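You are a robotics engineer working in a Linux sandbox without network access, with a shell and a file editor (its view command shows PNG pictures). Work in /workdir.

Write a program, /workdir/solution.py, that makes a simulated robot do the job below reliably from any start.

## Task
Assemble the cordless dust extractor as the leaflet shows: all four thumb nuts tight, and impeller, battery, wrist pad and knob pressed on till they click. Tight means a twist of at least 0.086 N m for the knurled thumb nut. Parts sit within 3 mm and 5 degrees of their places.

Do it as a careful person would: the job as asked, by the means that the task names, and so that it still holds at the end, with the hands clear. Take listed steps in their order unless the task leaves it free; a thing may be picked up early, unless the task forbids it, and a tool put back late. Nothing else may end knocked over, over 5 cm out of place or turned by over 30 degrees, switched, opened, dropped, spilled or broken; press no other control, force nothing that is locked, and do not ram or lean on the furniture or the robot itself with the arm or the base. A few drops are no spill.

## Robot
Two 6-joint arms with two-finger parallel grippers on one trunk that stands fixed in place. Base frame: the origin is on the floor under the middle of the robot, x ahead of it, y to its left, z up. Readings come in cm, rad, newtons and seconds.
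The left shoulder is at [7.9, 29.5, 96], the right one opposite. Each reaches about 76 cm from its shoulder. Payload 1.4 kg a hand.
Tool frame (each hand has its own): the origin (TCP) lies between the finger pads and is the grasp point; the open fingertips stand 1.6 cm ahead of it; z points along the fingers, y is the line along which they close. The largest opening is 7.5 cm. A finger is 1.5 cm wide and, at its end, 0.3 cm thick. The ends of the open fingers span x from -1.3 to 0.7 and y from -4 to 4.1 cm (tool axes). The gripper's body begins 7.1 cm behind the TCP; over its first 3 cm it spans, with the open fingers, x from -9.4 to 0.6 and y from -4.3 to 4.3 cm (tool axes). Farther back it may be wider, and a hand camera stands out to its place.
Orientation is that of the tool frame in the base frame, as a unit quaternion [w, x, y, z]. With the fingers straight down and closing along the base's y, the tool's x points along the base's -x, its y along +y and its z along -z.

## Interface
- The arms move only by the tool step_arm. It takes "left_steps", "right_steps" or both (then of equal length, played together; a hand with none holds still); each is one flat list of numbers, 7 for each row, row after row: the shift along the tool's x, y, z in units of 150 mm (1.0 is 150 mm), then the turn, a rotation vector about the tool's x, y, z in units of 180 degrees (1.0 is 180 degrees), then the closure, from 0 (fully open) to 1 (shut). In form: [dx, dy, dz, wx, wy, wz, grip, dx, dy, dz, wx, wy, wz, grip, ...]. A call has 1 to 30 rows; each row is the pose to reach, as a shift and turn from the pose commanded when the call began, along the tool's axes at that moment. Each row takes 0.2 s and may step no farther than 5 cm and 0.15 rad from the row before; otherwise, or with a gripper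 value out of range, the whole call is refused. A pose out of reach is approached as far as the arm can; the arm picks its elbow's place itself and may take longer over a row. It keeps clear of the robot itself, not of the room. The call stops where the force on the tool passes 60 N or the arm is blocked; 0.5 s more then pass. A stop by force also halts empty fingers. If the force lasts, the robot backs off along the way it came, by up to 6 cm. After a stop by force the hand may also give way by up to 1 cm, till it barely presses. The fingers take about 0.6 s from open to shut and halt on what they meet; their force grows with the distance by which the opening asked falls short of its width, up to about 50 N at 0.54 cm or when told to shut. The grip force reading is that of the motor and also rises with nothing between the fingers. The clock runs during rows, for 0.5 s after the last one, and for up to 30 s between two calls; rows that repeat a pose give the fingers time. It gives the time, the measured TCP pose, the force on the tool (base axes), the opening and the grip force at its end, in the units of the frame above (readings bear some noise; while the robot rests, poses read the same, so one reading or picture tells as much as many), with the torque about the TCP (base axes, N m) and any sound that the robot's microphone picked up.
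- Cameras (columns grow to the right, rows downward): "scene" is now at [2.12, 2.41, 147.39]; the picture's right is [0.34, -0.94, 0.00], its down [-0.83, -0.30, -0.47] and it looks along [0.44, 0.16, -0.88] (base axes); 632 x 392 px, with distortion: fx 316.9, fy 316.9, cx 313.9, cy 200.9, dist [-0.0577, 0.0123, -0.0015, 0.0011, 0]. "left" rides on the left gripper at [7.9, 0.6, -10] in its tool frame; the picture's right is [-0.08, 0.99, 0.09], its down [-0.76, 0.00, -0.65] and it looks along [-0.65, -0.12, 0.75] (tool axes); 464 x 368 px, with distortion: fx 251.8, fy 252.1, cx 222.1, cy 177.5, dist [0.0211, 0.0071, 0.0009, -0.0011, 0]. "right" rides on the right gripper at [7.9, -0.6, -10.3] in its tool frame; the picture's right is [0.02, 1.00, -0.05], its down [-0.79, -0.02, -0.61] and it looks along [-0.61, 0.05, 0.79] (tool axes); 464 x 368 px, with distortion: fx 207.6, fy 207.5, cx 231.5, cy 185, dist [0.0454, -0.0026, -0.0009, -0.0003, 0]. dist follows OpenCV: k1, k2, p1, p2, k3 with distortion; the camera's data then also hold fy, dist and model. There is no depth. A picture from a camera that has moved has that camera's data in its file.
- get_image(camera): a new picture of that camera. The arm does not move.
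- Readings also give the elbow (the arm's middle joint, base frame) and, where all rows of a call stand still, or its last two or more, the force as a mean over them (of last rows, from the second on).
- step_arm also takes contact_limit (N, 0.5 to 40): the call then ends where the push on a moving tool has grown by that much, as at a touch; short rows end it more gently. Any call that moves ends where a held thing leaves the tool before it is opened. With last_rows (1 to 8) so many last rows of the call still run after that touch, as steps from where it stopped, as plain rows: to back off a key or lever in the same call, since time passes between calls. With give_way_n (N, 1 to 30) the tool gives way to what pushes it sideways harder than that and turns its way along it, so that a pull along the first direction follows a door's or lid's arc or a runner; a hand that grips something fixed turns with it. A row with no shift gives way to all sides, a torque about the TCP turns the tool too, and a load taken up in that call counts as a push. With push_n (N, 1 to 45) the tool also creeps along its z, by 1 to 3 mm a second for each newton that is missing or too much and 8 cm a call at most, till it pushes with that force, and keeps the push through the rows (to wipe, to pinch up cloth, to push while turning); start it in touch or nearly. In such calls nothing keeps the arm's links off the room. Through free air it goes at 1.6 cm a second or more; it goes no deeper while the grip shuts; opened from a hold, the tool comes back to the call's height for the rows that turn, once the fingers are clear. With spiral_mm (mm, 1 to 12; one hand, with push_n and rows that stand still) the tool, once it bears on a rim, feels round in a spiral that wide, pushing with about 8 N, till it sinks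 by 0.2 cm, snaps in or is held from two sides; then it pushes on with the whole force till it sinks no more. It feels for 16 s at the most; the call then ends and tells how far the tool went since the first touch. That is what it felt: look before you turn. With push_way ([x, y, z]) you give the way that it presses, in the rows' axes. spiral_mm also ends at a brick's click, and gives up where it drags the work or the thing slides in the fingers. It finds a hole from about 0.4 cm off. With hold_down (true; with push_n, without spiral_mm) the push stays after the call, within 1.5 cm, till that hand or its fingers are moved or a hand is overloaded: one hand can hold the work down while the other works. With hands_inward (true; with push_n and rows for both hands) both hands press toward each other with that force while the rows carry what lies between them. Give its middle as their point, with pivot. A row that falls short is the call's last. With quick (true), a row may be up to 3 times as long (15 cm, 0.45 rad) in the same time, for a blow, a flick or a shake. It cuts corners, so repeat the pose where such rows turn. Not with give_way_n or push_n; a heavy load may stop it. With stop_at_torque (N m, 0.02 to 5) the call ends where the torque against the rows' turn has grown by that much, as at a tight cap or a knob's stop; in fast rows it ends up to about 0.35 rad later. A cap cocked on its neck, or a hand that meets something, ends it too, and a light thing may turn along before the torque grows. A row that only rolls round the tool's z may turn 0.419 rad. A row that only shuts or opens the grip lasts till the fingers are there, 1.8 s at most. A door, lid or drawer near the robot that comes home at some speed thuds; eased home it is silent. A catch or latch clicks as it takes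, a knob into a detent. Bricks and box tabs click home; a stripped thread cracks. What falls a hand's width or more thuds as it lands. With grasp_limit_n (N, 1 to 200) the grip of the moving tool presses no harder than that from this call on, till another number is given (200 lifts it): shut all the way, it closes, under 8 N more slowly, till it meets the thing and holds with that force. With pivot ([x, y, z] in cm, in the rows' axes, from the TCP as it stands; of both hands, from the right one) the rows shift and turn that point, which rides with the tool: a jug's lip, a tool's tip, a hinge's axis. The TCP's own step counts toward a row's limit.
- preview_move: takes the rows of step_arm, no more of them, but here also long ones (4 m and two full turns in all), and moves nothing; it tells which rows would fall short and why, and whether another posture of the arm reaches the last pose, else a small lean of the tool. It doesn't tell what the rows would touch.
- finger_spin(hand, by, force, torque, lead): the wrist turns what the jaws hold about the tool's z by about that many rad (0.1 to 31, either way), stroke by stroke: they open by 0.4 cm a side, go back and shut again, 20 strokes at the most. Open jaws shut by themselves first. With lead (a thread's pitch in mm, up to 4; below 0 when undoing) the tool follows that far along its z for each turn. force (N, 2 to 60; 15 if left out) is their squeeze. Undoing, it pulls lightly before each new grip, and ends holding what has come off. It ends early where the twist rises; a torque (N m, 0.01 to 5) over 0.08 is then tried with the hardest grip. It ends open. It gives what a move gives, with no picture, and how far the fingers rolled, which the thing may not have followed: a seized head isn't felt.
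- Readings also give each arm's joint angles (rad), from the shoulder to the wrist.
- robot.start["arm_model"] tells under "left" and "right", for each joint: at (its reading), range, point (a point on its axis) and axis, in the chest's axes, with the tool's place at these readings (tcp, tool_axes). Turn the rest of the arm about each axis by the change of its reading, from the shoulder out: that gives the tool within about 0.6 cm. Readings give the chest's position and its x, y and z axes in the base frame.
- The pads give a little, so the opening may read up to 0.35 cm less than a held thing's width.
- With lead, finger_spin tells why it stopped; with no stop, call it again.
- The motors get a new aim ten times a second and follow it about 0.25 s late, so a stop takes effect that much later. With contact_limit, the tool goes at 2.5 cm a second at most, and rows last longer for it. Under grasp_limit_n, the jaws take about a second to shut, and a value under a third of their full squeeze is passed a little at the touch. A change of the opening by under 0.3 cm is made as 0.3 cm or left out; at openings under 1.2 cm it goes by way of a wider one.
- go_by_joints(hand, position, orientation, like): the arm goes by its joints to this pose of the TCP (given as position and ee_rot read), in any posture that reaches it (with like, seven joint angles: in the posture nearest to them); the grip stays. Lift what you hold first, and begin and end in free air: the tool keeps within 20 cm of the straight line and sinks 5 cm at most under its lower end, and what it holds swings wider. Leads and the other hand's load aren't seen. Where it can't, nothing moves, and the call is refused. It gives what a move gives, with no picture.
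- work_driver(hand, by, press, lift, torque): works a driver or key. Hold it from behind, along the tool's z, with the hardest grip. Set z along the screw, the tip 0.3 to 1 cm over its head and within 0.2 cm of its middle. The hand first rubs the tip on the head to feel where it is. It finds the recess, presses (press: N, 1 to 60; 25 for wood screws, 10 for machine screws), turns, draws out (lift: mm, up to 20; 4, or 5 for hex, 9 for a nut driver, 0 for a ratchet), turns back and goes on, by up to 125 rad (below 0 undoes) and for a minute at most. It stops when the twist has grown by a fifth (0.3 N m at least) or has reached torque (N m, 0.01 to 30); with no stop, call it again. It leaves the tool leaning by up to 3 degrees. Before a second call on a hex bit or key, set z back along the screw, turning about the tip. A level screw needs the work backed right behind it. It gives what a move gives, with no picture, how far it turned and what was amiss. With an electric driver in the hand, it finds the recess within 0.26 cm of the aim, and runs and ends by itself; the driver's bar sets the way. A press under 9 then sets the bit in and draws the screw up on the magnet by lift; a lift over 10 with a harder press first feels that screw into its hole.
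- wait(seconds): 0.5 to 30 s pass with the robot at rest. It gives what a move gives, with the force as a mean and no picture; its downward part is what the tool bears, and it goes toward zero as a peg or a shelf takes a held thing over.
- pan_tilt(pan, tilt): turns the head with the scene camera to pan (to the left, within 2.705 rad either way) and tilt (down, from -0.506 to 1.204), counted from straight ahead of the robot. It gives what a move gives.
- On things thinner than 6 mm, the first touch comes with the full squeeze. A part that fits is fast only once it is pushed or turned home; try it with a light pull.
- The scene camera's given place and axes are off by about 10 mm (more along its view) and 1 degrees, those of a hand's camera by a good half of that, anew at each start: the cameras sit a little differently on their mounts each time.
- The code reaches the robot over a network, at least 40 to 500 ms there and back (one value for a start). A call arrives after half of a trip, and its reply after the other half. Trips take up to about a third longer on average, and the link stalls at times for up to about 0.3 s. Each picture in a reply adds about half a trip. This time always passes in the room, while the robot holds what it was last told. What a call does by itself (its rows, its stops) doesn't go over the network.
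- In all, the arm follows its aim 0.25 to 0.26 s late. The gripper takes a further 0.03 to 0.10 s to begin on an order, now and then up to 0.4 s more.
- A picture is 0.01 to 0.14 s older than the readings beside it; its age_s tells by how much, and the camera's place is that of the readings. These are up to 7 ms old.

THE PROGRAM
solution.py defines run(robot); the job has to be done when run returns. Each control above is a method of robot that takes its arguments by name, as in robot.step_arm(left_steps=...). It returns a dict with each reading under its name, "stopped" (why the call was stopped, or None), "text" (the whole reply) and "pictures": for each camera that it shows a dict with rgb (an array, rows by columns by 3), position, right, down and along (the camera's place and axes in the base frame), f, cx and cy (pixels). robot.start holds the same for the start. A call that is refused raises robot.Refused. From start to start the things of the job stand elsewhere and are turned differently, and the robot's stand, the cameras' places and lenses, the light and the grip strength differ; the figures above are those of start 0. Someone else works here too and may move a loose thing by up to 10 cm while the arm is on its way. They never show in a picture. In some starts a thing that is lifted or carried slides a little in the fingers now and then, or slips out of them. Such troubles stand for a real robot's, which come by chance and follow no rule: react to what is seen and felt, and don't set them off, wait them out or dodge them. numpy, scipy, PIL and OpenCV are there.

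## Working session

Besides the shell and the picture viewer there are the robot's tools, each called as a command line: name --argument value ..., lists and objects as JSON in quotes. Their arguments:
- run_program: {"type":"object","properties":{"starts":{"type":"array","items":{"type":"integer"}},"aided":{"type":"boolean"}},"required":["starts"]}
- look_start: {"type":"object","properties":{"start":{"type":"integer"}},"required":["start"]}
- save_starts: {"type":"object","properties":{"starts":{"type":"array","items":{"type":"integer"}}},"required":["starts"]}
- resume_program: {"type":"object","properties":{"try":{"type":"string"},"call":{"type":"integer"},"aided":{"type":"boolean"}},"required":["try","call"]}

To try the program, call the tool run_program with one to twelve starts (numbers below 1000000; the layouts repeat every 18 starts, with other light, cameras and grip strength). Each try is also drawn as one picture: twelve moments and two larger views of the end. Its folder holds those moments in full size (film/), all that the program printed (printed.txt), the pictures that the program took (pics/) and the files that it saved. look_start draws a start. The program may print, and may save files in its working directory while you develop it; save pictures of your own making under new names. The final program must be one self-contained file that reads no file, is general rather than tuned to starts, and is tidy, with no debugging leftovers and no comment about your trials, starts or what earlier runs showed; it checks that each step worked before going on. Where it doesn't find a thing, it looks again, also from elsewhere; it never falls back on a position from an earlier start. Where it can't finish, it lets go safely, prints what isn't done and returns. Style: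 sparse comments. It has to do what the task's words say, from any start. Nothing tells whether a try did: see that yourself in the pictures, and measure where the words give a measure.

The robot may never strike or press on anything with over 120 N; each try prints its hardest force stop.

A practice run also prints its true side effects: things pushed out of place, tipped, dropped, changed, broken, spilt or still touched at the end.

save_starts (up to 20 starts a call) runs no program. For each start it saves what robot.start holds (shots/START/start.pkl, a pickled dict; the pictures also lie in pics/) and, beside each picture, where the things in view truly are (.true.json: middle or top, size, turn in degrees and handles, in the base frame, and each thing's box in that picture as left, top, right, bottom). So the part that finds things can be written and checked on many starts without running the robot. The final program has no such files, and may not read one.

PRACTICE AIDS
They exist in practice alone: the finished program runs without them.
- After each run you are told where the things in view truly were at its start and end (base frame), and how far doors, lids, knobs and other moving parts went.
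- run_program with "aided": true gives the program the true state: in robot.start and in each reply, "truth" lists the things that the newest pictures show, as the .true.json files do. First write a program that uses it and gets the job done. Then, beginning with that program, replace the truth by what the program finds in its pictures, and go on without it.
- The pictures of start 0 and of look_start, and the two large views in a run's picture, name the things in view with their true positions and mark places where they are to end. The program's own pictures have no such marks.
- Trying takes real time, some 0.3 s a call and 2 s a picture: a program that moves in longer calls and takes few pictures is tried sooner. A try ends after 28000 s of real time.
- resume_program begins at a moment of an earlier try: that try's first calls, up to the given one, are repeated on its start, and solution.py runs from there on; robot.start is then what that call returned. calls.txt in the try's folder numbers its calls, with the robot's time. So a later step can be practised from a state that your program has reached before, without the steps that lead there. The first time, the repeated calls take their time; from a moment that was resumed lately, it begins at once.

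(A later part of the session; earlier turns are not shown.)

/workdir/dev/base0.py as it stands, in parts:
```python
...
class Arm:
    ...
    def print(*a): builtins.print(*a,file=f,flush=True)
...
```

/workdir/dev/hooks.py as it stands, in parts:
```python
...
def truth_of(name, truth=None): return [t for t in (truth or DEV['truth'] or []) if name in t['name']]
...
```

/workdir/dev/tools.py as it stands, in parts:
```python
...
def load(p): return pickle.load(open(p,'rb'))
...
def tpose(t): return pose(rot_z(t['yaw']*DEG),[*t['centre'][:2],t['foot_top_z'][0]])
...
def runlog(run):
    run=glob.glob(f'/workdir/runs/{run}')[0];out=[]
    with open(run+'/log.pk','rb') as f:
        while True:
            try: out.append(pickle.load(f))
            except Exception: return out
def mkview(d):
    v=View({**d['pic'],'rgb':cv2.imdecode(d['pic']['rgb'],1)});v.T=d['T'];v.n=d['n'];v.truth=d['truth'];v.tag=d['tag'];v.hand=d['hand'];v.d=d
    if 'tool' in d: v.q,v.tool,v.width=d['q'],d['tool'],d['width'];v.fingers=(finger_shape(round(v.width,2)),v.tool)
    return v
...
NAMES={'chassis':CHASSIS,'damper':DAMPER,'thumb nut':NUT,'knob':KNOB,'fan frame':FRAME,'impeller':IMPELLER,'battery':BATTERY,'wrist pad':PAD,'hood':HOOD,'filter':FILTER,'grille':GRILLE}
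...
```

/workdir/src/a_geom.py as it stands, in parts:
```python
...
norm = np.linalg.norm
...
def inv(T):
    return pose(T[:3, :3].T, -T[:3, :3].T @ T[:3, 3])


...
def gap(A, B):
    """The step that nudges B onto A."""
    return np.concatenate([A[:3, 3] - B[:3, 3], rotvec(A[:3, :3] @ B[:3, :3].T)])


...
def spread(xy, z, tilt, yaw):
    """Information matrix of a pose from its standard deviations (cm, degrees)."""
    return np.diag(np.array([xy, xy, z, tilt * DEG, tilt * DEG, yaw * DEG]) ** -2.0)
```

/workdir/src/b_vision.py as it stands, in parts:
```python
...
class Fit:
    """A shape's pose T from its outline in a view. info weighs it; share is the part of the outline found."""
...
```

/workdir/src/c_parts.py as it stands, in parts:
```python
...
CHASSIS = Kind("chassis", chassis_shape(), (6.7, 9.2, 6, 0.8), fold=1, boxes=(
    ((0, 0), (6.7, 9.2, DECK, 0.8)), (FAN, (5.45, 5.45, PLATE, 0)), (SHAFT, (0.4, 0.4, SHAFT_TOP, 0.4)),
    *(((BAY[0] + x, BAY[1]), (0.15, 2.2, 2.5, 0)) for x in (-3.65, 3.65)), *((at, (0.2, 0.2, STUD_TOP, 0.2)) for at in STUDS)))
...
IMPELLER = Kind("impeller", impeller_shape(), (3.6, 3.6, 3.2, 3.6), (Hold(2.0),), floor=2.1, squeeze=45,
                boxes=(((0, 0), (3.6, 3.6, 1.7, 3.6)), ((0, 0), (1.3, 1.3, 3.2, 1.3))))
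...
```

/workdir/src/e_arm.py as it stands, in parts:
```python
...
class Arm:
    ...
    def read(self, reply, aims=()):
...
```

```bash
cd /workdir; cat src/c_parts.py; cat dev/hooks.py dev/full.py dev/only.py dev/build.sh
```

```text
# ---------------------------------------------------------------- the parts, each with its origin under its middle

FAN, BAY, SHAFT = (0.0, 2.6), (-2.0, -6.2), (4.6, -6.2)
DECK, PLATE, STUD_TOP, SHAFT_TOP = 1.4, 1.9, 5.95, 2.6
HOLES = [(x, y) for x in (-3.575, 3.575) for y in (-3.575, 3.575)]
STUDS = [(FAN[0] + x, FAN[1] + y) for x, y in HOLES]


def chassis_shape():
    plate = [oblong(half, half, z, FAN) for half, z in ((5.45, DECK), (5.45, 1.76), (5.33, PLATE))]
    shape = [block(6.7, 9.2, DECK - 0.01, DECK, "light", corner=0.8, step=0.35),
             block(6.6, 9.1, 0, DECK - 0.1, corner=0.8, step=1), Solid(np.vstack(plate), "dark", step=0.3)]
    for s in (1, -1):
        shape += [block(0.15, 2.2, DECK, 2.5, "dark", (BAY[0] + 3.65 * s, BAY[1])),
                  block(0.5, 0.3, DECK, DECK + 0.02, "brass", (-4.5, BAY[1] + 0.8 * s), marking=True)]
        shape += [block(1.2, 0.15, DECK, 2.5, "dark", (BAY[0] + 2.6 * s, BAY[1] + 2.05 * t)) for t in (1, -1)]
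    return shape + [drum(0.2, PLATE, STUD_TOP, at=at, n=6) for at in STUDS] + [drum(0.3, DECK, SHAFT_TOP, at=SHAFT, n=6)]


@functools.lru_cache(64)
def finger_shape(width):
    cuts = [[(x, y + width / 2, z) for x in xs for y in ys] for z, xs, ys in (
        (1.37, (-0.61, 0.64), (0, 0.276)), (-1.34, (-2.88, 0.65), (0.068, 0.758)), (-5.3, (-6.95, 0.666), (0.483, 2.41)))]
    shape = []
    for s in (1, -1):
        tip, knuckle, root = np.array(cuts) * [1, s, 1]
        shape += [Solid([*tip, *knuckle], "dark", step=0.15),
                  Solid([*knuckle, *root], "dark", keep=lambda x, y, z: (x > 0) & (z > -4.5) | (z > -2), step=0.15)]
    return shape + [block(5.2, 5.5, -10, -5.3, at=(-4.4, 0), step=5)]


def four_sides(half, length, thickness):
    """Half sizes and middles of the four sides of a square."""
    return [((thickness, length)[::s], (half * t, 0)[::s]) for s in (1, -1) for t in (1, -1)]


def frame_shape():
    shape = [block(4.05, 4.05, 0, 2.5, "dark", corner=0.48, marking=True, step=0.25), drum(1.57, 0, 0.3),
             spot(3.81, 2.5, "mirror", n=64, step=0.4), spot(3.81, 0.01, "light", n=64, step=0.4),
             turned([(1.18, 0.75), (1.18, 1.56), (1.09, 1.65)], "orange")]
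    for k in range(16):
        u = ring(1, 0, n=16)[[k - 1, k], :2]
        wall = np.vstack([u * 3.88, u * np.minimum(4 / abs(u).max(1), 5.4)[:, None]])
        shape.append(Solid([(*xy, z) for xy in wall for z in (0, 2.48)], step=3))
    return shape + [spot(0.24, 2.5, "dark", at) for at in HOLES]


def impeller_shape():
    blade = [(1.6, -0.58, 0.45), (1.6, 0.285, 1.63), *np.linspace((3.6, -0.3, 0.07), (3.6, 0.415, 1.6), 4)]
    blade = [(r * np.cos(a), r * np.sin(a), z + d) for r, a, z in blade for d in (-0.04, 0.04)]
    return [turned([(1.6, 0), (1.6, 1.74), (1.35, 1.94)], "teal"), drum(0.99, 1.94, 3.15, "teal", n=16),
            *(Solid(apply(spin(k * 2 * np.pi / 7), blade), "teal", step=0.25) for k in range(7))]


def nut_shape():
    return [drum(0.48, 0, 0.36, "brass", step=0.1), drum(0.87, 0.36, 1.28, "brass", keep=lambda x, y, z: z < 1.25, step=0.1),
            drum(0.84, 1.27, 1.28, "mirror"), spot(0.21, 1.28, "dark", n=32), spot(0.21, 0.01, "dark", n=24)]


def battery_shape():
    levels = [(3.445 - d, 1.835 - d, 0.49 - d, h) for d, z in ((0.42, 0), (0.12, 0.12), (0, 0.42)) for h in (z, 1.9 - z)]
    return [rounded(levels, "blue"), patch(2.53, 1.33, 1.9, "light")]


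def pad_shape():
    cushion = [(4.01, 2.39, 1.2, 2.27), (4.01, 2.39, 1.2, 2.85), (3.92, 2.29, 1.2, 3), (3.66, 2.02, 1.2, 3.3), (2.6, 1.3, 1, 3.5)]
    return [block(4.15, 2.54, 0, 2.27, "light", corner=0.4), rounded(cushion, "pink")]


def hood_shape():
    return [block(5.8, 5.8, 0, 8.4, "white", corner=0.5, marking=True, step=0.3), patch(5.5, 5.5, 8.4, "dark", corner=0.2, step=0.3),
            *(block(*half, 0, 8.38, at=at, step=1) for half, at in four_sides(5.66, 5.58, 0.12)),
            *(block(*half, 6.76, 7.23, "pink", at, marking=True, step=0.5) for half, at in four_sides(5.8, 5.2, 0.005))]


def filter_shape():
    return [block(5.4, 5.4, 0, 0.9, "sky", corner=0.35, step=0.3), block(0.4, 2, 0.9, 2.1, "sky", marking=True),
            block(0.35, 1.9, 0.9, 2.05, step=1), *(patch(2.3, 5, 0.9, "paper", (x, 0), step=0.35) for x in (2.7, -2.7))]


def grille_shape():
    def off_spokes(x, y, z):
        return np.minimum(abs(x), abs(y)) > 0.45
    rings = ((5, "dark"), (4.63, "light"), (4.31, "dark"), (3.18, "light"), (2.86, "dark"))
    return [block(5.8, 5.8, 0.74, 0.75, "mirror", corner=0.5, step=0.3),
            drum(1.16, 0.75, 2.03, "dark", keep=lambda x, y, z: abs(z - 1.35) < 0.5, step=0.07),
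            *(patch(half, half, 0.75, paint, keep=off_spokes, step=0.7) for half, paint in rings)]


@dataclasses.dataclass(frozen=True)
class Hold:
    """The fingers come down with slack to spare, their tips at (x, y) and facing yaw, and close across width.
    One that stays lift above the usual height is a makeshift, only good for moving a thing out of a corner."""
    width: float
    x: float = 0.0
    y: float = 0.0
    yaw: float = 0.0
    slack: float = 1.4
    cost: float = 0.0
    lift: float = 0.0
    lean: float = 0.0
    give: float = 0.0

    @property
    def opening(self):
        return self.width + self.slack

    @property
    def letting_go(self):
        return self.width + min(self.slack, 0.8)

    def pose(self, floor, pitch):
        height = floor + self.lift + abs(np.sin(self.lean)) * self.opening / 2
        return pose(rot_z(self.yaw) @ rot([self.lean, 0, 0]), (self.x, self.y, height)) @ grip_pose(np.zeros(3), 0, pitch)


@dataclasses.dataclass(eq=False)
class Kind:
    """size: half length, half width, height, corner radius. fold: how many ways round it fits.
    floor: how high the fingertips hold it. give: how much narrower it may read in the grip."""
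    name: str
    shape: list
    size: tuple
    holds: tuple = ()
    fold: int = 24
    floor: float = 0.0
    squeeze: float = 30.0
    give: float = 0.35
    boxes: tuple = ()
    count: int = 1

    @property
    def small(self):
        return self.size[0] < 2

    @property
    def headroom(self):
        return self.size[2] - self.floor + 1.5

    def turns(self):
        return np.array([spin(2 * np.pi * k / self.fold) for k in range(self.fold)])


def round_holds(width):
    awkward = ((0, 0, 0.35), (-0.4, 0, 0.35), (0, 0, 0.5), (-0.4, 0, 0.5), (-0.65, 0, 0.45),
               (-0.3, 0.2, 0.2), (-0.2, 0.4, 0.05), (0, 0.55, 0.01), (0, 0.7, 0.01))
    makeshifts = (Hold(width, x, 0.3 * lean, slack=0.7, cost=6 * lift + 9 * abs(lean) + abs(x + 0.3), lift=lift, lean=lean)
                  for x, slant, lift in awkward for lean in {slant, -slant})
    return Hold(width), Hold(width, slack=0.7, cost=1), Hold(width, -0.4, slack=0.8, cost=2), *makeshifts


def hub_holds(width):
    return tuple(Hold(width, yaw=k * 15 * DEG) for k in range(6))


CHASSIS = Kind("chassis", chassis_shape(), (6.7, 9.2, 6, 0.8), fold=1, boxes=(
    ((0, 0), (6.7, 9.2, DECK, 0.8)), (FAN, (5.45, 5.45, PLATE, 0)), (SHAFT, (0.4, 0.4, SHAFT_TOP, 0.4)),
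    *(((BAY[0] + x, BAY[1]), (0.15, 2.2, 2.5, 0)) for x in (-3.65, 3.65)), *((at, (0.2, 0.2, STUD_TOP, 0.2)) for at in STUDS)))
STUD = Kind("stud", [], (0.2, 0.2, STUD_TOP, 0.2), (Hold(0.4, slack=2),), floor=3.8, squeeze=25)
SPOT = Kind("spot", [], (0, 0, 1, 0), tuple(Hold(0, slack=0.3, cost=3 * abs(lean), lean=lean) for lean in np.arange(-3, 4) * 0.28))
DAMPER = Kind("damper", [turned([(0.63, 0), (0.7, 0.07), (0.7, 0.93), (0.63, 1)], "orange"), spot(0.23, 0.93, "dark", n=32)],
              (0.7, 0.7, 1, 0.7), round_holds(1.4), squeeze=13, give=0.8, count=4)
NUT = Kind("thumb nut", nut_shape(), (0.88, 0.88, 1.3, 0.88), round_holds(1.75), squeeze=20, count=4)
KNOB = Kind("knob", [turned([(1.09, 0), (1.08, 1.36), (0.96, 1.48)], "dark"), spot(0.76, 1.48, "light", n=32)],
            (1.1, 1.1, 1.5, 1.1), round_holds(2.15))
FRAME = Kind("fan frame", frame_shape(), (4, 4, 2.5, 0.5), hub_holds(2.36), 4, floor=0.45, squeeze=40)
IMPELLER = Kind("impeller", impeller_shape(), (3.6, 3.6, 3.2, 3.6), (Hold(2.0),), floor=2.1, squeeze=45,
                boxes=(((0, 0), (3.6, 3.6, 1.7, 3.6)), ((0, 0), (1.3, 1.3, 3.2, 1.3))))
BATTERY = Kind("battery", battery_shape(), (3.45, 1.85, 1.9, 0.5),
               (Hold(3.7), Hold(3.7, slack=0.7, cost=1), Hold(6.85, yaw=np.pi / 2, slack=0.65, cost=2)), 2, floor=0.6)
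PAD = Kind("wrist pad", pad_shape(), (4.15, 2.55, 3.5, 0.4), (Hold(5.1), Hold(5.1, slack=0.7, cost=1)), 2, floor=0.9)
HOOD = Kind("hood", hood_shape(), (5.8, 5.8, 8.4, 0.5),
            tuple(Hold(0.3, x, y) for x in (0, -2.5) for y in (5.65, -5.65)), 4, floor=6.7, squeeze=45,
            boxes=tuple((at, (*half, 8.4, 0)) for half, at in four_sides(5.65, 5.8, 0.15)))
FILTER = Kind("filter", filter_shape(), (5.4, 5.4, 2.2, 0.3),
              (Hold(0.8, yaw=np.pi / 2), Hold(4.0, slack=1, cost=2),
               *(Hold(0.8, yaw=np.pi / 2, slack=1.1, cost=12 * abs(lean), lift=-0.1, lean=lean) for lean in (-0.35, -0.2, 0.2, 0.35))),
              2, floor=1.1, boxes=(((0, 0), (5.4, 5.4, 0.9, 0.3)), ((0, 0), (0.4, 2, 2.2, 0))))
GRILLE = Kind("grille", grille_shape(), (5.8, 5.8, 2.1, 0.5), hub_holds(2.3), 4, floor=0.9,
              boxes=(((0, 0), (5.8, 5.8, 0.75, 0.5)), ((0, 0), (1.2, 1.2, 2.1, 1.2))))
PEGS = [(-3.3, -17.5), *((-9.8, 12.8 + 4.57 * k) for k in range(4)), *((-9.4, -12.65 - 5.03 * k) for k in range(4))]
BOARD = Kind("board", [patch(14.36, 38.88, 0.9, "blue", step=0.5)], (14.5, 39, 0.9, 0), fold=2, boxes=(
    ((0, 0), (14.5, 39, 0.9, 0)), ((-1.3, 17), (1.3, 1.3, 1.3, 1.3)), *((at, (0.25, 0.25, 1.7, 0.25)) for at in PEGS)))
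SHELF = Kind("robot's shelf", [block(16.4, 58, 0, 6.8, step=50)], (16.2, 58, 6.6, 0))


@dataclasses.dataclass(eq=False)
class Thing:
    """T is where it lies, as seen from eye. Held by hold, it has the pose grip in the tool; fitted, seat on the chassis."""
    kind: Kind
    T: np.ndarray
    eye: np.ndarray = None
    hold: Hold = None
    grip: np.ndarray = None
    seat: np.ndarray = None
    tries: int = 0
    turned: float = 0.0
    drag: float = 0.15

    @property
    def body(self):
        return self.kind.shape, self.T

    @property
    def middle(self):
        return apply(self.T, [0, 0, self.kind.size[2] / 2])

    @property
    def lying(self):
        return self.kind.small and 0.3 < tilt_of(self.T) < 2.8

    def fills(self, width):
        return max(self.hold.width - self.hold.give - self.kind.give, 0.08) < width < self.hold.width + 0.3


import sys, pickle, time, os, builtins, traceback
np.set_printoptions(suppress=True, linewidth=220, precision=2)
DEV = dict(n=0, clock=0., truth=None, out=None, log=None, tag='')
USUAL_KEYS = ('clock', 'position', 'ee_rot', 'wrist_force', 'wrist_torque', 'grip_width', 'grasp_force', 'joint angles', 'elbow', 'chest', 'head pan', 'stopped', 'text', 'pictures', 'truth', 'mean', 'allow a turn', 'stops so far')
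def say(*a):
    if DEV['out'] is None: DEV['out'] = open('out.txt', 'w')
    builtins.print('%6.1f' % DEV['clock'], *[round(float(x), 2) if isinstance(x, (float, np.floating)) else x for x in a], file=DEV['out'], flush=True)
def keep(kind, **d):
    if DEV['log'] is None: DEV['log'] = open('log.pk', 'wb')
    pickle.dump(dict(kind=kind, clock=DEV['clock'], tag=DEV['tag'], **d), DEV['log']); DEV['log'].flush()
def dev_reply(arm, r):
    DEV['clock'] = r['clock']
    if time.time() > DEV.get('deadline', 1e99): raise SystemError('dev deadline')
    odd = {k: v for k, v in r.items() if not any(u in k for u in USUAL_KEYS)}
    if odd or r['stopped']: say('  !!', arm.hand, r['stopped'], odd)
    keep('reply', hand=arm.hand, aim=arm.aim, motor=arm.motor, q=arm.q, tool=arm.tool, r={k: v for k, v in r.items() if k not in ('truth', 'pictures')})
def dev_view(arm, view, r):
    view.n = DEV['n']; DEV['n'] += 1; DEV['truth'] = view.truth = r.get('truth')
    name = arm.hand if arm else 'scene'
    pic = dict(r['pictures'][name]); pic['rgb'] = cv2.imencode('.png', pic['rgb'])[1]
    keep('view', n=view.n, hand=name, pic=pic, T=view.T, truth=view.truth, **(dict(q=view.q, tool=view.tool, width=view.width, x=arm.cal.x, told=arm.cal.told_mount, creep=gap(view.given, forward(arm.side, arm.motor) @ arm.cal.told_mount)) if arm else {}))
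def truth_of(name, truth=None): return [t for t in (truth or DEV['truth'] or []) if name in t['name']]
def tpose(t): return pose(rot_z(t['yaw'] * DEG), [*t['centre'][:2], t['foot_top_z'][0]])
def show(T): return '(%.2f %.2f %.2f | %.1f %.1f y%.1f)' % (*T[:3, 3], T[0, 2] / DEG, T[1, 2] / DEG, yaw_of(T) / DEG)
def showgap(e): return '[%.1f %.1f %.1f mm | %.1f %.1f %.1f]' % (*e[:3] * 10, *e[3:] / DEG)
def dev_fit(view, kind, fit):
    if fit and hasattr(fit, 'points'): keep('fit', n=view.n, name=kind.name, T=fit.T, points=fit.points, miss=fit.miss, trust=fit.trust)
class Counted:
    def __init__(s, robot, n=0): s.robot, s.n, s.start, s.Refused = robot, n, robot.start, robot.Refused
    def __getattr__(s, k):
        def f(**kw): s.n += 1; return getattr(s.robot, k)(**kw)
        return f
def true_rel(name, near=None):
    c = truth_of('chassis'); ts = truth_of(name)
    if not c or not ts: return ''
    C = tpose(c[0]); t = min(ts, key=lambda t: norm(apply(inv(C), t['centre'])[:2] - near[:2, 3])); T = inv(C) @ tpose(t)
    return 'TRUE(%.1f %.1f %.1f mm y%.0f t%d)' % (*(T[:3, 3] - near[:3, 3]) * 10, yaw_of(T) / DEG, t['tilt'])
def dev_where(H, arm, seat):
    if not DEV['truth']: return ''
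    H.look(arm); return true_rel(arm.held.kind.name, seat)
def checkpoint(H, name):
    plain = lambda o, *no: {k: v for k, v in vars(o).items() if k not in no}
    d = dict(active=H.active and H.active.hand, last={k.name: v for k, v in H.last_seen.items()}, n=H.robot.n, views=DEV['n'], board=H.board.T, shelf=H.shelf.T, things=[(t.kind.name, plain(t, 'kind', 'hold')) for t in H.things], rest={k: v for k, v in vars(H).items() if isinstance(v, (np.ndarray, float, int, str))},
             arms=[(plain(a, 'robot', 'cal', 'held', 'reply', 'sounds', 'first_view'), plain(a.cal), H.things.index(a.held) if a.held else None) for a in H.arms])
    pickle.dump(d, open(f'cp_{name}.pkl', 'wb')); say('CHECKPOINT', name, 'call', H.robot.n)
def restore(robot, cls, path):
    d = pickle.load(open('/workdir/runs/' + path + '.pkl', 'rb')); H = cls(Counted(robot, d['n'])); DEV['n'] = d['views']; vars(H).update(d['rest'])
    kinds = {k.name: k for k in globals().values() if isinstance(k, Kind)}
    H.things = [Thing(kinds[n], v['T']) for n, v in d['things']]
    for t, (n, v) in zip(H.things, d['things']): vars(t).update(v)
    H.board = Thing(BOARD, d['board']); H.shelf.T = d.get('shelf', shift(*np.mean([a[1]['x'][:3] for a in d['arms']], 0) + 79 * UP)); H.chassis = [t for t in H.things if t.kind is CHASSIS][0]
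    for a, (u, c, h) in zip(H.arms, d['arms']): vars(a).update(u); vars(a.cal).update(c); a.held = None if h is None else H.things[h]
    H.active = {a.hand: a for a in H.arms}.get(d.get('active')); H.last_seen = {kinds[k]: v for k, v in d.get('last', {}).items()}; H.chassis.seat = np.eye(4)
    return H
def run(robot):
    DEV['patience'] = 5; first = 0; t0 = time.time()
    try:
        if robot.start['clock'] > 1:
            q = np.r_[robot.start['left_joint angles'], robot.start['right_joint angles']][[0, 1, 3, 4, 5, 6, 7, 8, 10, 11, 12, 13]]
            import glob
            far = lambda p: abs(np.concatenate([a[0]['motor'] for a in pickle.load(open(p, 'rb'))['arms']]) - q).max()
            p = min(sorted(glob.glob('/workdir/runs/*/cp_s*.pkl'))[::-1], key=far); say('restore', p, far(p))
            H = restore(robot, Job, p[len('/workdir/runs/'):-4]); first = int(p.split('cp_s')[1][:2])
        else:
            H = Job(Counted(robot)); H.get_ready()
        for k in [k for k in ONLY if k >= first]:
            checkpoint(H, 's%02d' % k); say('STEP', k, STEPS[k].kind.name, 'real', int(time.time() - t0)); DEV['deadline'] = min(time.time() + 4200, t0 + LIMIT)
            try: H.do(STEPS[k])
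            except Exception as e:
                say('FAILED', k, e, '' if isinstance(e, Trouble) else traceback.format_exc()); print('failed', k, e)
                if DEV['tag'] != 'tighten': return
                DEV['deadline'] = t0 + LIMIT; H.recover()
        H.park(); H.overview(); say('FINAL', *[s.kind.name[-4:] + true_rel(s.kind.name, s.seat)[4:] for s in STEPS], 'real', int(time.time() - t0))
    except Exception: say('CRASH', traceback.format_exc()); print('crash')
LIMIT = 5400
ONLY = range(16)
LIMIT = 13000
#!/bin/bash
# usage: build.sh [experiment.py]   (dev build)   |  build.sh final
cd /workdir
if [ "$1" = final ]; then cat src/[a-z]_*.py | grep -v '#dev$' > solution.py
else cat src/[a-z]_*.py dev/hooks.py "$@" > solution.py; fi
python3 -c "exec(open('/workdir/solution.py').read())" && wc -l solution.py
```

```bash
cd /workdir; cat dev/calstat.py dev/tools.py dev/sm dev/lg dev/rp dev/tr; ls runs | tail -30; df -h . | tail -1
```

```text
exec(open('/workdir/dev/tools.py').read())
out=[]
for p in sorted(glob.glob('/workdir/runs/0[123]*/cp_s00.pkl')):
    run=p.split('/')[3]
    try:
        with open(f'/workdir/runs/{run}/log.pk','rb') as f:
            for _ in range(12):
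                d=pickle.load(f)
                if d['kind']=='view': break
        c=truth_of('chassis',d['truth']); cp=load(p)
        if not d['truth'] or not c: continue
    except Exception as e: continue
    for u,cal,h in cp['arms']:
        if len(cal['x'])==24: out.append((run,u['hand'],cal,tpose(c[0])))
pickle.dump(out,open('/workdir/dev/calstat.pkl','wb')); print(len(out))
import glob,pickle,json,sys,os,time
for f in sorted(glob.glob('/workdir/src/[a-y]_*.py')): exec(compile(open(f).read(),f,'exec'))
exec(open('/workdir/dev/sheet.py').read())
np.set_printoptions(suppress=True,linewidth=200,precision=3)
def load(p): return pickle.load(open(p,'rb'))
def draw(view,items=(),fits=(),s=3,box=None,others=(),text='',gamma=1.,flip=True):
    H,W=view.rgb.shape[:2]
    x0,y0,x1,y1=box if box is not None else (0,0,W,H)
    M=np.array([[s,0,-s*x0+(s-1)/2],[0,s,-s*y0+(s-1)/2]],float)
    im=cv2.warpAffine(view.rgb[:,:,::-1],M,(int((x1-x0)*s),int((y1-y0)*s)),flags=cv2.INTER_CUBIC)
    im=(255*(np.clip(im,0,255)/255)**gamma).astype(np.uint8)
    def dot(p,c):
        q=(M@np.r_[p,1])*16
        if abs(q).max()<1e6: cv2.circle(im,(int(q[0]),int(q[1])),14,c,-1,cv2.LINE_AA,4)
    for k,(shape,T) in enumerate(items):
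        p,n,_=outline(view,shape,T,others)
        for a in view.project(apply(T,p)): dot(a,[(0,255,255),(255,0,255),(255,255,0)][k%3])
    for f in fits:
        if not hasattr(f,'points'): continue
        for a,m,t in zip(view.project(apply(f.T,f.points)),f.miss,f.trust): dot(a,(0,255,0) if abs(m)<.9 and t>.2 else (0,0,255))
    if flip: im=im[::-1,::-1].copy()
    cv2.putText(im,text,(3,14),0,.5,(0,0,0),3,cv2.LINE_AA);cv2.putText(im,text,(3,14),0,.5,(0,255,255),1,cv2.LINE_AA)
    return im
def around(view,P,r):
    c=view.project(P).round().astype(int); return (c[0]-r,c[1]-r,c[0]+r,c[1]+r)
def rectify(view,T,z,hx,hy,s=40,grid=True,gamma=1.):
    xs=np.arange(-hx,hx,1/s);ys=-np.arange(-hy,hy,1/s)
    X,Y=np.meshgrid(xs,ys);im=view.sample(view.project(apply(T,np.dstack([X,Y,X*0+z]))))
    im=(255*(np.clip(im[:,:,::-1],0,255)/255)**gamma).astype(np.uint8).copy()
    if grid:
        for x in range(-int(hx),int(hx)+1):
            for y in range(-int(hy),int(hy)+1): cv2.circle(im,(int(round((x+hx)*s)),int(round((hy-y)*s))),2 if x%5==0 and y%5==0 else 1,(0,0,255),-1)
    return im
def tpose(t): return pose(rot_z(t['yaw']*DEG),[*t['centre'][:2],t['foot_top_z'][0]])
def true_things(s):
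    seen={}
    for f in glob.glob(f'/workdir/shots/{s}/pics/*.true.json'):
        for t in json.load(open(f))['things']: seen[(t['name'],tuple(t['centre']))]=t
    return list(seen.values())
def true_of(s,name): return [t for t in true_things(s) if name in t['name']]
from scipy.spatial import cKDTree
def tune(make,P,free,obs,prior,iters=4,reaches=(3,2),bias=True,verbose=True):
    """obs: list of [view,T,others]; make(P)->shape"""
    P=dict(P)
    for it in range(iters):
        S=make(P);Sk=[make({**P,k:P[k]+.02}) for k in free];n=len(free)+1
        H=np.zeros((n,n));g=np.zeros(n);ss=[]
        for o in obs:
            v,T,oth=o[:3];f=Fit(v,S,T,prior,oth,reaches,mean=o[3] if len(o)>3 else None)
            if f.count<10: continue
            o[1]=T=f.T;at=v.project(apply(T,f.points));nn=f.normal;W=apply(T,f.points)
            sl=(((v.project(W+1e-3*np.eye(3)[:,None])-at)*nn).sum(2)/1e-3).T;J=np.c_[sl,np.cross(W-T[:3,3],sl)]
            w=f.trust/(1+(f.miss/(.35*reaches[-1]))**2)**2;D=[]
            for s in Sk:
                p2,n2,_=outline(v,s,T,oth);a2=v.project(apply(T,p2))
                d,i=cKDTree(np.c_[a2,n2*12]).query(np.c_[at,nn*12]);D.append(((a2[i]-at)*nn).sum(1));w=w*(d<3.5)*(abs(D[-1])<.8)*((nn*n2[i]).sum(1)>.999)
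            D=np.array([x/.02 for x in D]+[np.ones(len(at))]).T
            A=J.T@(J*w[:,None])+prior*.3;B=J.T@(D*w[:,None]);C=D.T@(D*w[:,None])
            H+=C-B.T@np.linalg.solve(A,B);g+=D.T@(w*f.miss)-B.T@np.linalg.solve(A,J.T@(w*f.miss));ss.append((np.median(abs(f.miss)),f.share))
        H+=np.eye(n)*20;H[-1,-1]+=0 if bias else 1e9
        d=np.linalg.solve(H+np.diag(np.diag(H))*1e-4,g);d[:-1]=np.clip(d[:-1],-.2,.2)
        for k,x in zip(free,d): P[k]+=x
        if verbose: print(it,np.mean(ss,0),'bias',d[-1].round(3),{k:round(float(P[k]),3) for k in free} if it==iters-1 else np.abs(d[:-1]).max().round(3))
    return P
def calset(run):
    L=load(f'/workdir/runs/{run}/log.pkl');out=[]
    for i in range(len(L)):
        if L[i][0] in('cal','finger'):
            h,qc,r=L[i-1][1];side=1 if h=='left' else -1
            out.append(dict(tag=L[i][0],h=h,side=side,qc=qc,q=read_joints(h,side,r),w=r[h+'_grip_width'],pic=L[i][1]['pictures'][h]))
    return out
def oldcal(s,h):
    a=load('/workdir/dev/cals.pkl')[s,h];c=Calibration(a[0],a[1]);c.x=a[2];c.cov=a[3];return c
exec(open('/workdir/dev/hooks.py').read())
def runlog(run):
    run=glob.glob(f'/workdir/runs/{run}')[0];out=[]
    with open(run+'/log.pk','rb') as f:
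        while True:
            try: out.append(pickle.load(f))
            except Exception: return out
def mkview(d):
    v=View({**d['pic'],'rgb':cv2.imdecode(d['pic']['rgb'],1)});v.T=d['T'];v.n=d['n'];v.truth=d['truth'];v.tag=d['tag'];v.hand=d['hand'];v.d=d
    if 'tool' in d: v.q,v.tool,v.width=d['q'],d['tool'],d['width'];v.fingers=(finger_shape(round(v.width,2)),v.tool)
    return v
def views(run,tag=None,ns=None): return [mkview(d) for d in runlog(run) if d['kind']=='view' and (tag is None or d['tag']==tag) and (ns is None or d['n'] in ns)]
def film(run,ns,out='v/a.png',cols=3,r=None,size=480,gamma=.75,at=(0,0,1.4)):
    L=runlog(run);ims=[]
    for n in ns:
        v=[mkview(d) for d in L if d['kind']=='view' and d['n']==n][0]
        F=[type('F',(),d) for d in L if d['kind']=='fit' and d['n']==n]
        if r and hasattr(v,'tool'): ims.append(draw(v,fits=F,s=size/2/r,box=around(v,apply(v.tool,at),r),text=f'{n} {v.tag}',gamma=gamma))
        else: ims.append(draw(v,fits=F,s=size/v.size[0],text=f'{n} {v.tag}',gamma=gamma,flip=hasattr(v,'tool')))
    sheet(ims,cols,'/workdir/'+out)
class Fake:
    Refused=Exception
    def __init__(s,n=0): s.start=load(f'/workdir/shots/{n}/start.pkl')
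def say(*a): print(*[round(float(x),2) if isinstance(x,(float,np.floating)) else x for x in a])
def keep(*a,**k): pass

NAMES={'chassis':CHASSIS,'damper':DAMPER,'thumb nut':NUT,'knob':KNOB,'fan frame':FRAME,'impeller':IMPELLER,'battery':BATTERY,'wrist pad':PAD,'hood':HOOD,'filter':FILTER,'grille':GRILLE}
def surveyed(run,cls=None):
    H=restore(Fake(),cls or Eyes,run+'/cp_cal'); V=[v for v in views(run) if v.tag in ('','cal','survey')]; seen={}
    for v in V:
        if v.hand!='scene': H.arms[v.hand=='right'].place(v)
        for t in v.truth or []:
            if not any(n==t['name'] and norm(np.subtract(c,t['centre']))<1 for n,c in seen): seen[t['name'],tuple(t['centre'])]=t
    W=H.chassis.T@inv(tpose(truth_of('chassis',list(seen.values()))[0]))
    return H,V,[(k,apply(W,t['centre']),t['tilt'],t) for t in seen.values() for n,k in NAMES.items() if n in t['name']]
def middle_of(k,T): return Thing(k,T).middle
#!/usr/bin/env python3
# sm RUN : compact story of each start
import sys,glob,re
for f in sorted(glob.glob(f'/workdir/runs/{sys.argv[1]}_*/out.txt'),key=lambda f:int(re.findall(r'start(\d+)',f)[0])):
    s=int(re.findall(r'start(\d+)',f)[0])
    if len(sys.argv)>2 and str(s) not in sys.argv[2:]: continue
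    o=[];n=0
    for l in open(f):
        w=l.split()
        if len(w)<2: continue
        t=w[0].split('.')[0]
        if w[1]=='line_up': n+=1
        if w[1] in('PECK','dipped','TROUBLE') and n>4: o.append(f'lu{n}')
        if w[1] in('PECK','dipped','TROUBLE'): n=0
        if w[1]=='STEP': o.append(f'|{w[2]}@{t}')
        elif w[1]=='PICK': o.append(('L' if ' left ' in l else 'R')+'%d'%round(float(w[-2])))
        elif w[1]=='PECK': o.append('.')
        elif w[1]=='SET': o.append('>')
        elif w[1]=='STAND': o.append('su')
        elif w[1]=='DRAG': o.append('d')
        elif w[1]=='RAKE': o.append('rake')
        elif w[1]=='TWIST': o.append('T')
        elif w[1]=='TIPS': o.append('tips')
        elif w[1]=='SEEK': o.append('seek')
        elif w[1]=='askew': o.append('askew')
        elif w[1]=='TROUBLE': o.append(f'[{t} '+' '.join(x for x in w[2:] if x not in('the','is','does','its','it'))[:42]+']')
        elif w[1] in('FAILED','CRASH'): o.append(w[1])
        elif w[1]=='FINAL': o.append('END@'+t+' real '+w[-1])
    print(s,f'({s%18})',' '.join(o).replace(' .','.').replace(' d','d').replace(' |','|').replace(' T','T'))
#!/bin/bash
# lg RUN FROM TO [pattern]
awk -v a=$2 -v b=$3 '$1>=a && $1<=b' /workdir/runs/$1/out.txt | grep -E "${4:-STEP|PICK|PECK|CONFIRM|TROUBLE|FAILED|CRASH|SEEK|STAND|SET DOWN|!!|TWIST|TIGHTEN|press|DRAG|RAKE}" | sed 's/np.float64//g; s/  */ /g; s/-0\.0 /0 /g; s/ 0\.0 / 0 /g; s/ mm//g; s/thumb //' | cut -c1-${W:-150}
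#!/usr/bin/env python3
# rp RUN FROM TO : replies
import sys; A=sys.argv[1:]; exec(open('/workdir/dev/tools.py').read())
for d in runlog(A[0]):
    if d['kind']=='reply' and float(A[1])<=d['clock']<=float(A[2]):
        r=d['r'];h=d['hand']; print('%.1f'%d['clock'],'a-m',*((d['aim']-d['motor'])*1e3).round(0).astype(int),'F',*np.round(r[h+'_wrist_force']).astype(int),'w',r[h+'_grip_width'],r[h+'_grasp_force'],show(d['tool']),r.get('heard',''))
#!/usr/bin/env python3
# tr RUN NAME FROM TO [tol] : changes of the true pose
import sys; A=sys.argv[1:]; exec(open('/workdir/dev/tools.py').read())
last=[]; tol=float(A[4]) if len(A)>4 else .3
for d in runlog(A[0]):
    if d['kind']=='view' and d['truth'] and float(A[2])<=d['clock']<=float(A[3]):
        for t in truth_of(A[1],d['truth']):
            k=np.r_[t['centre'],t['tilt']/10,t['yaw']/10*(t['size'][0]>3)]
            if not any(abs(k-o).max()<tol for o in last[-(1 if t['size'][0]>3 else 12):]):
                last.append(k); print('%.0f'%d['clock'],d['n'],d['hand'],d['tag'],t['centre'],'y',t['yaw'],'t',t['tilt'])
033_start72
033_start76
033_start78
033_start81
033_start82
033_start85
033_start86
033_start88
034_start100
034_start103
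034_start74
034_start76
034_start79
034_start83
034_start86
034_start90
034_start94
034_start99
035_start109
035_start110
035_start111
035_start112
035_start113
035_start115
035_start116
035_start117
035_start119
035_start120
035_start121
035_start123
/dev/vda        252G  9.1G   73G  12% /
```

```bash
cd /workdir; cat src/b_vision.py | sed -n 130,290p; python3 - <<'E'
exec(open('/workdir/dev/tools.py').read())
L=runlog('035_start111')
v=[d for d in L if d['kind']=='view'][5]
print(v['truth'][:2]); print(len([d for d in L if d['kind']=='view']))
E
```

```text
    def sample(self, pixels, image=None):
        grid = np.asarray(pixels, np.float32)
        return cv2.remap(self.rgb if image is None else image, grid, None, cv2.INTER_CUBIC,
                         borderMode=cv2.BORDER_REPLICATE)


def first_hit(eye, rays, bodies):
    """Distance to, and paint of, the nearest solid of bodies (pairs of shape and pose) on each ray."""
    reach, paint = np.full(len(rays), np.inf), np.full(len(rays), -1)
    for shape, T in bodies:
        local_eye, local_rays = (eye - T[:3, 3]) @ T[:3, :3], rays @ T[:3, :3]
        for solid in shape:
            if not solid.marking:
                t = solid.hit(local_eye, local_rays)
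                paint[t < reach] = solid.paint
                reach = np.minimum(reach, t)
    return reach, paint


def outline(view, shape, T, others=()):
    """The visible outline of a shape: its own points, their outward pixel normals and their paints."""
    eye = apply(inv(T), view.T[:3, 3])
    rows = []
    for solid in shape:
        p, along, one, other = solid.edges.transpose(1, 0, 2)
        sight = p - eye
        rim = (one * sight).sum(1) * (other * sight).sum(1) < 0
        out = unit(np.cross(along[rim], sight[rim]))
        out *= np.sign((out * (p[rim] - solid.centre)).sum(1))[:, None]
        rows.append(np.c_[p[rim], along[rim], out, np.tile([solid.paint, solid.marking], (rim.sum(), 1))])
    rows = np.vstack(rows)
    rows = rows[view.inside(view.project(apply(T, rows[:, :3])), 5)]
    p, along, out, paint, marking = rows[:, :3], rows[:, 3:6], rows[:, 6:9], rows[:, 9].astype(int), rows[:, 10] > 0
    depth = norm(p - eye, axis=1)
    pixel = (depth / view.focal[0])[:, None]
    seen = np.ones(len(p), bool)
    glaring = [solid for solid in shape if solid.paint == MIRROR]
    for offset, bodies in ((2.0, [(shape, T), *others]), (0.1, [(shape, T)]), (-2.0, [(glaring, T), *others])):
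        reach, behind = first_hit(view.T[:3, 3], unit(p + offset * pixel * out - eye) @ T[:3, :3].T, bodies)
        seen &= reach > depth - 0.1 - 3 * abs(offset) * pixel[:, 0]
        if offset > 0:
            seen &= (behind != paint) | marking
    p, along, out = p[seen], along[seen], out[seen]
    at = view.project(apply(T, p))
    tangent = unit(view.project(apply(T, p + 0.01 * along)) - at)
    normal = tangent[:, ::-1] * [1, -1]
    normal *= np.sign((normal * (view.project(apply(T, p + 0.01 * out)) - at)).sum(1))[:, None]
    return p, normal, paint[seen]


def edge_strength(view, at, normal, paint, steps):
    """How much each step along each normal looks like the edge of that paint (grey levels a pixel)."""
    line = at[:, None] + normal[:, None] * np.r_[steps[0] - 0.5, steps, steps[-1] + 0.5][:, None]
    side = (normal[:, ::-1] * [0.8, -0.8])[:, None]
    colour = (view.sample(line - side) + view.sample(line) + view.sample(line + side)) / 3
    fall = colour[:, :-2] - colour[:, 2:]
    strength = np.einsum("nsc,nc->ns", fall, PAINT_MIX[paint])
    strength[paint == MIRROR] = norm(fall[paint == MIRROR], axis=2) / 2
    return strength


def find_edges(view, at, normal, paint, reach):
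    steps = np.arange(-reach - 1, reach + 1.01, 0.5)
    strength = edge_strength(view, at, normal, paint, steps)
    a, b, c = strength[:, :-2], strength[:, 1:-1], strength[:, 2:]
    merit = np.sqrt(np.maximum(b, 0)) * (b >= a) * (b > c) * np.exp(-0.5 * (steps[1:-1] / reach) ** 2)
    n, k = np.arange(len(at)), merit.argmax(1)
    a, b, c = a[n, k], b[n, k], c[n, k]
    offset = steps[k + 1] + 0.25 * np.clip((a - c) / np.minimum(a - 2 * b + c, -1e-6), -1, 1)
    return offset, np.clip((b - 2) / 8, 0, 1) * (merit[n, k] > 0)


class Fit:
    """A shape's pose T from its outline in a view. info weighs it; share is the part of the outline found."""

    def __init__(self, view, shape, T, prior, others=(), reaches=(8, 5, 3, 2), mean=None):
        mean = T if mean is None else mean
        self.T, self.info, self.share, self.count, self.eye = T, np.zeros((6, 6)), 0.0, 0, view.T[:3, 3]
        for reach in reaches:
            p, normal, paint = outline(view, shape, T, others)
            if len(p) < 8:
                return
            at = view.project(apply(T, p))
            offset, trust = find_edges(view, at, normal, paint, reach)
            goal = (at * normal).sum(1) + offset
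            for width in (1.0, 0.5, 0.3, 0.25):
                world = apply(T, p)
                now = (view.project(world) * normal).sum(1)
                slope = (((view.project(world + 1e-3 * np.eye(3)[:, None]) * normal).sum(2) - now) / 1e-3).T
                J = np.c_[slope, np.cross(world - T[:3, 3], slope)]
                miss = goal - now
                weight = trust / (1 + (miss / (width * reach)) ** 2) ** 2 / (0.3 * reach) ** 2
                info = J.T @ (J * weight[:, None])
                T = nudge(T, np.linalg.solve(info + prior, J.T @ (weight * miss) + prior @ gap(mean, T)))
        found = (abs(miss) < 0.9) & (trust > 0.2)
        self.T, self.info, self.share, self.count = T, info, found.mean(), found.sum()
        self.points, self.normal, self.miss, self.trust = p, normal, miss, trust  #dev


def slopes(view, paint, blur):
    """Picture of the direction in which a paint fades, as complex numbers of length up to 1."""
    if (paint, blur) not in view.slopes:
        level = cv2.GaussianBlur(view.rgb @ PAINT_MIX[paint].astype(np.float32), (0, 0), blur)
        g = -(cv2.Sobel(level, -1, 1, 0) + 1j * cv2.Sobel(level, -1, 0, 1)) / 8
        view.slopes[paint, blur] = np.pad(g / (abs(g) + 4 / blur), 100)
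    return view.slopes[paint, blur]


def match(view, shape, T, others, radius, blur=1.5, peaks=3):
    """Slides the outline over the picture by up to radius pixels; gives the best (score, pose) pairs."""
    p, normal, paint = outline(view, shape, T, others)
    if len(p) < 8:
        return []
    pick = np.linspace(0, len(p) - 1, min(len(p), 140)).astype(int)
    at = view.project(apply(T, p[pick])).round().astype(int) + 100
    r = int(min(radius, 99))
    score = np.zeros((2 * r + 1, 2 * r + 1), np.float32)
    for (u, v), n, k in zip(at, normal[pick], paint[pick]):
        g = slopes(view, 0 if k == MIRROR else k, blur)[v - r:v + r + 1, u - r:u + r + 1]
        agree = g.real * np.float32(n[0]) + g.imag * np.float32(n[1])
        score += agree * (agree if k == MIRROR else np.maximum(agree, 0))
    score /= len(pick)
    middle = apply(T, p.mean(0))
    pixel, distance = view.project(middle), norm(middle - view.T[:3, 3])
    found = []
    for _ in range(peaks):
        v, u = np.unravel_index(score.argmax(), score.shape)
        moved = view.T[:3, 3] + view.rays(pixel + [u - r, v - r])[0] * distance
        found.append((float(score[v, u]), shift(*(moved - middle)) @ T))
        score[max(v - 4, 0):v + 5, max(u - 4, 0):u + 5] = 0
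    return found


def merit(fit):
    return fit.share * fit.count ** 0.3


def search(view, shape, guesses, prior, others=(), radius=30, tries=3, reaches=(7, 4, 3, 2), blur=1.5):
    """The best fit of a shape near any of the guessed poses, or None."""
    found = sorted((m for T in guesses for m in match(view, shape, T, others, radius, blur)), key=lambda m: -m[0])
    fits = [Fit(view, shape, T, prior, others, reaches) for _, T in found[:tries]]
    return max(fits, key=merit, default=None)


def refine(view, shape, fit, prior, others=(), mean=None):
    """Shakes a fit out of a wrong set of edges, by trying it shifted, nearer, farther, turned and tilted."""
    mean = fit.T if mean is None else mean
    ray = unit(fit.T[:3, 3] - fit.eye)
    across = unit(np.cross(ray, UP))
    ahead, still = np.cross(UP, across), np.zeros(3)
    shakes = [(0.4 * ahead, still), (0.8 * ahead, still), (0.6 * across, still), (0.7 * ray, still),
              (still, 0.05 * across), (0.5 * ray, 0.04 * across), (0.5 * ray, -0.04 * across), (still, 0.07 * UP)]
    while fit.share < 0.9:
        best = max((Fit(view, shape, nudge(fit.T, way * np.hstack(shake)), prior, others, (5, 3, 2, 2), mean)
                    for shake in shakes for way in (1, -1)), key=merit)
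        if merit(best) <= 1.02 * merit(fit):
            break
        fit = best
    return fit

[{'name': 'extractor chassis', 'centre': [56.6, -4.5, 78.1], 'size': [13.4, 18.4, 6.0], 'yaw': 79.0, 'tilt': 0, 'foot_top_z': [75.1, 81.1]}, {'name': 'rubber damper', 'centre': [47.2, 35.5, 74.7], 'size': [1.4, 1.4, 1.0], 'yaw': -132.0, 'tilt': 0, 'foot_top_z': [74.2, 75.2]}]
377
```

```bash
cd /workdir; cat > dev/mkcal.py <<'E'
import sys; A=sys.argv[1:]; exec(open('/workdir/dev/tools.py').read())
KN={k.name:(n,k) for n,k in NAMES.items()}
for run in A:
    if os.path.exists(f'/workdir/dev/cal/{run}.pkl'): continue
    L=runlog(run); V={d['n']:d for d in L if d['kind']=='view'}; out=[]; lastq={'left':[], 'right':[]}
    for f in L:
        if f['kind']!='fit' or f['n'] not in V: continue
        d=V[f['n']]
        if d['hand']=='scene' or not d['truth']: continue
        name,kind=KN.get(f['name'],(None,None))
        if kind is None or kind.small or kind is IMPELLER: continue
        ts=truth_of(name,d['truth'])
        if not ts or ts[0]['tilt']>0: continue
        if kind is not CHASSIS and not d['tag'].startswith('pick'): continue
        if any(abs(d['q']-q).max()<.12 for q in lastq[d['hand']]): continue
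        v=mkview(d); K=tpose(ts[0]); K=min((K@t for t in kind.turns),key=lambda T:abs(gap(T,f['T'])[5]))
        W=f['T']@inv(K); shape=list(kind.shape); others=[v.fingers]
        for t in d['truth']:
            for n,k in NAMES.items():
                if n in t['name'] and t is not ts[0] and t['tilt']<10 and norm(np.subtract(t['centre'],ts[0]['centre']))<20: others.append((k.shape,W@tpose(t)))
        fit=Fit(v,shape,f['T'],spread(2,2,4,5),others,(4,3,2,2))
        if fit.share<.7 or fit.count<100: continue
        lastq[d['hand']].append(d['q'])
        out.append(dict(hand=d['hand'],q=d['q'],seen=inv(v.T)@fit.T,info=fit.info,known=K,tag=d['tag'],name=kind.name,n=d['n'],share=fit.share,count=fit.count))
    cp=load(f'/workdir/runs/{run}/cp_s00.pkl')
    pickle.dump(dict(obs=out,cal={u['hand']:c for u,c,h in cp['arms']}),open(f'/workdir/dev/cal/{run}.pkl','wb')); print(run,len(out),flush=True)
E
mkdir -p dev/cal; R=$(ls -d runs/03[2345]*/cp_s00.pkl | cut -d/ -f2); echo $R; (OMP_NUM_THREADS=1 python3 dev/mkcal.py $(echo $R | tr ' ' '\n' | awk 'NR%2') & OMP_NUM_THREADS=1 python3 dev/mkcal.py $(echo $R | tr ' ' '\n' | awk '!(NR%2)'); wait) 2>&1 | tr '\n' ';'
```

```text
033_start72 033_start76 033_start78 033_start81 033_start82 033_start85 033_start86 033_start88 034_start100 034_start103 034_start74 034_start76 034_start79 034_start83 034_start86 034_start90 034_start94 034_start99 035_start109 035_start110 035_start111 035_start115 035_start119 035_start121 035_start123
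033_start76 16;033_start72 37;033_start81 42;033_start78 49;033_start85 47;033_start88 47;033_start82 38;034_start103 38;034_start76 41;033_start86 49;034_start83 35;034_start100 38;034_start90 32;034_start99 26;034_start74 32;034_start79 35;035_start110 48;035_start115 12;035_start121 12;034_start86 39;034_start94 41;035_start109 12;035_start111 59;035_start119 31;035_start123 49;
```

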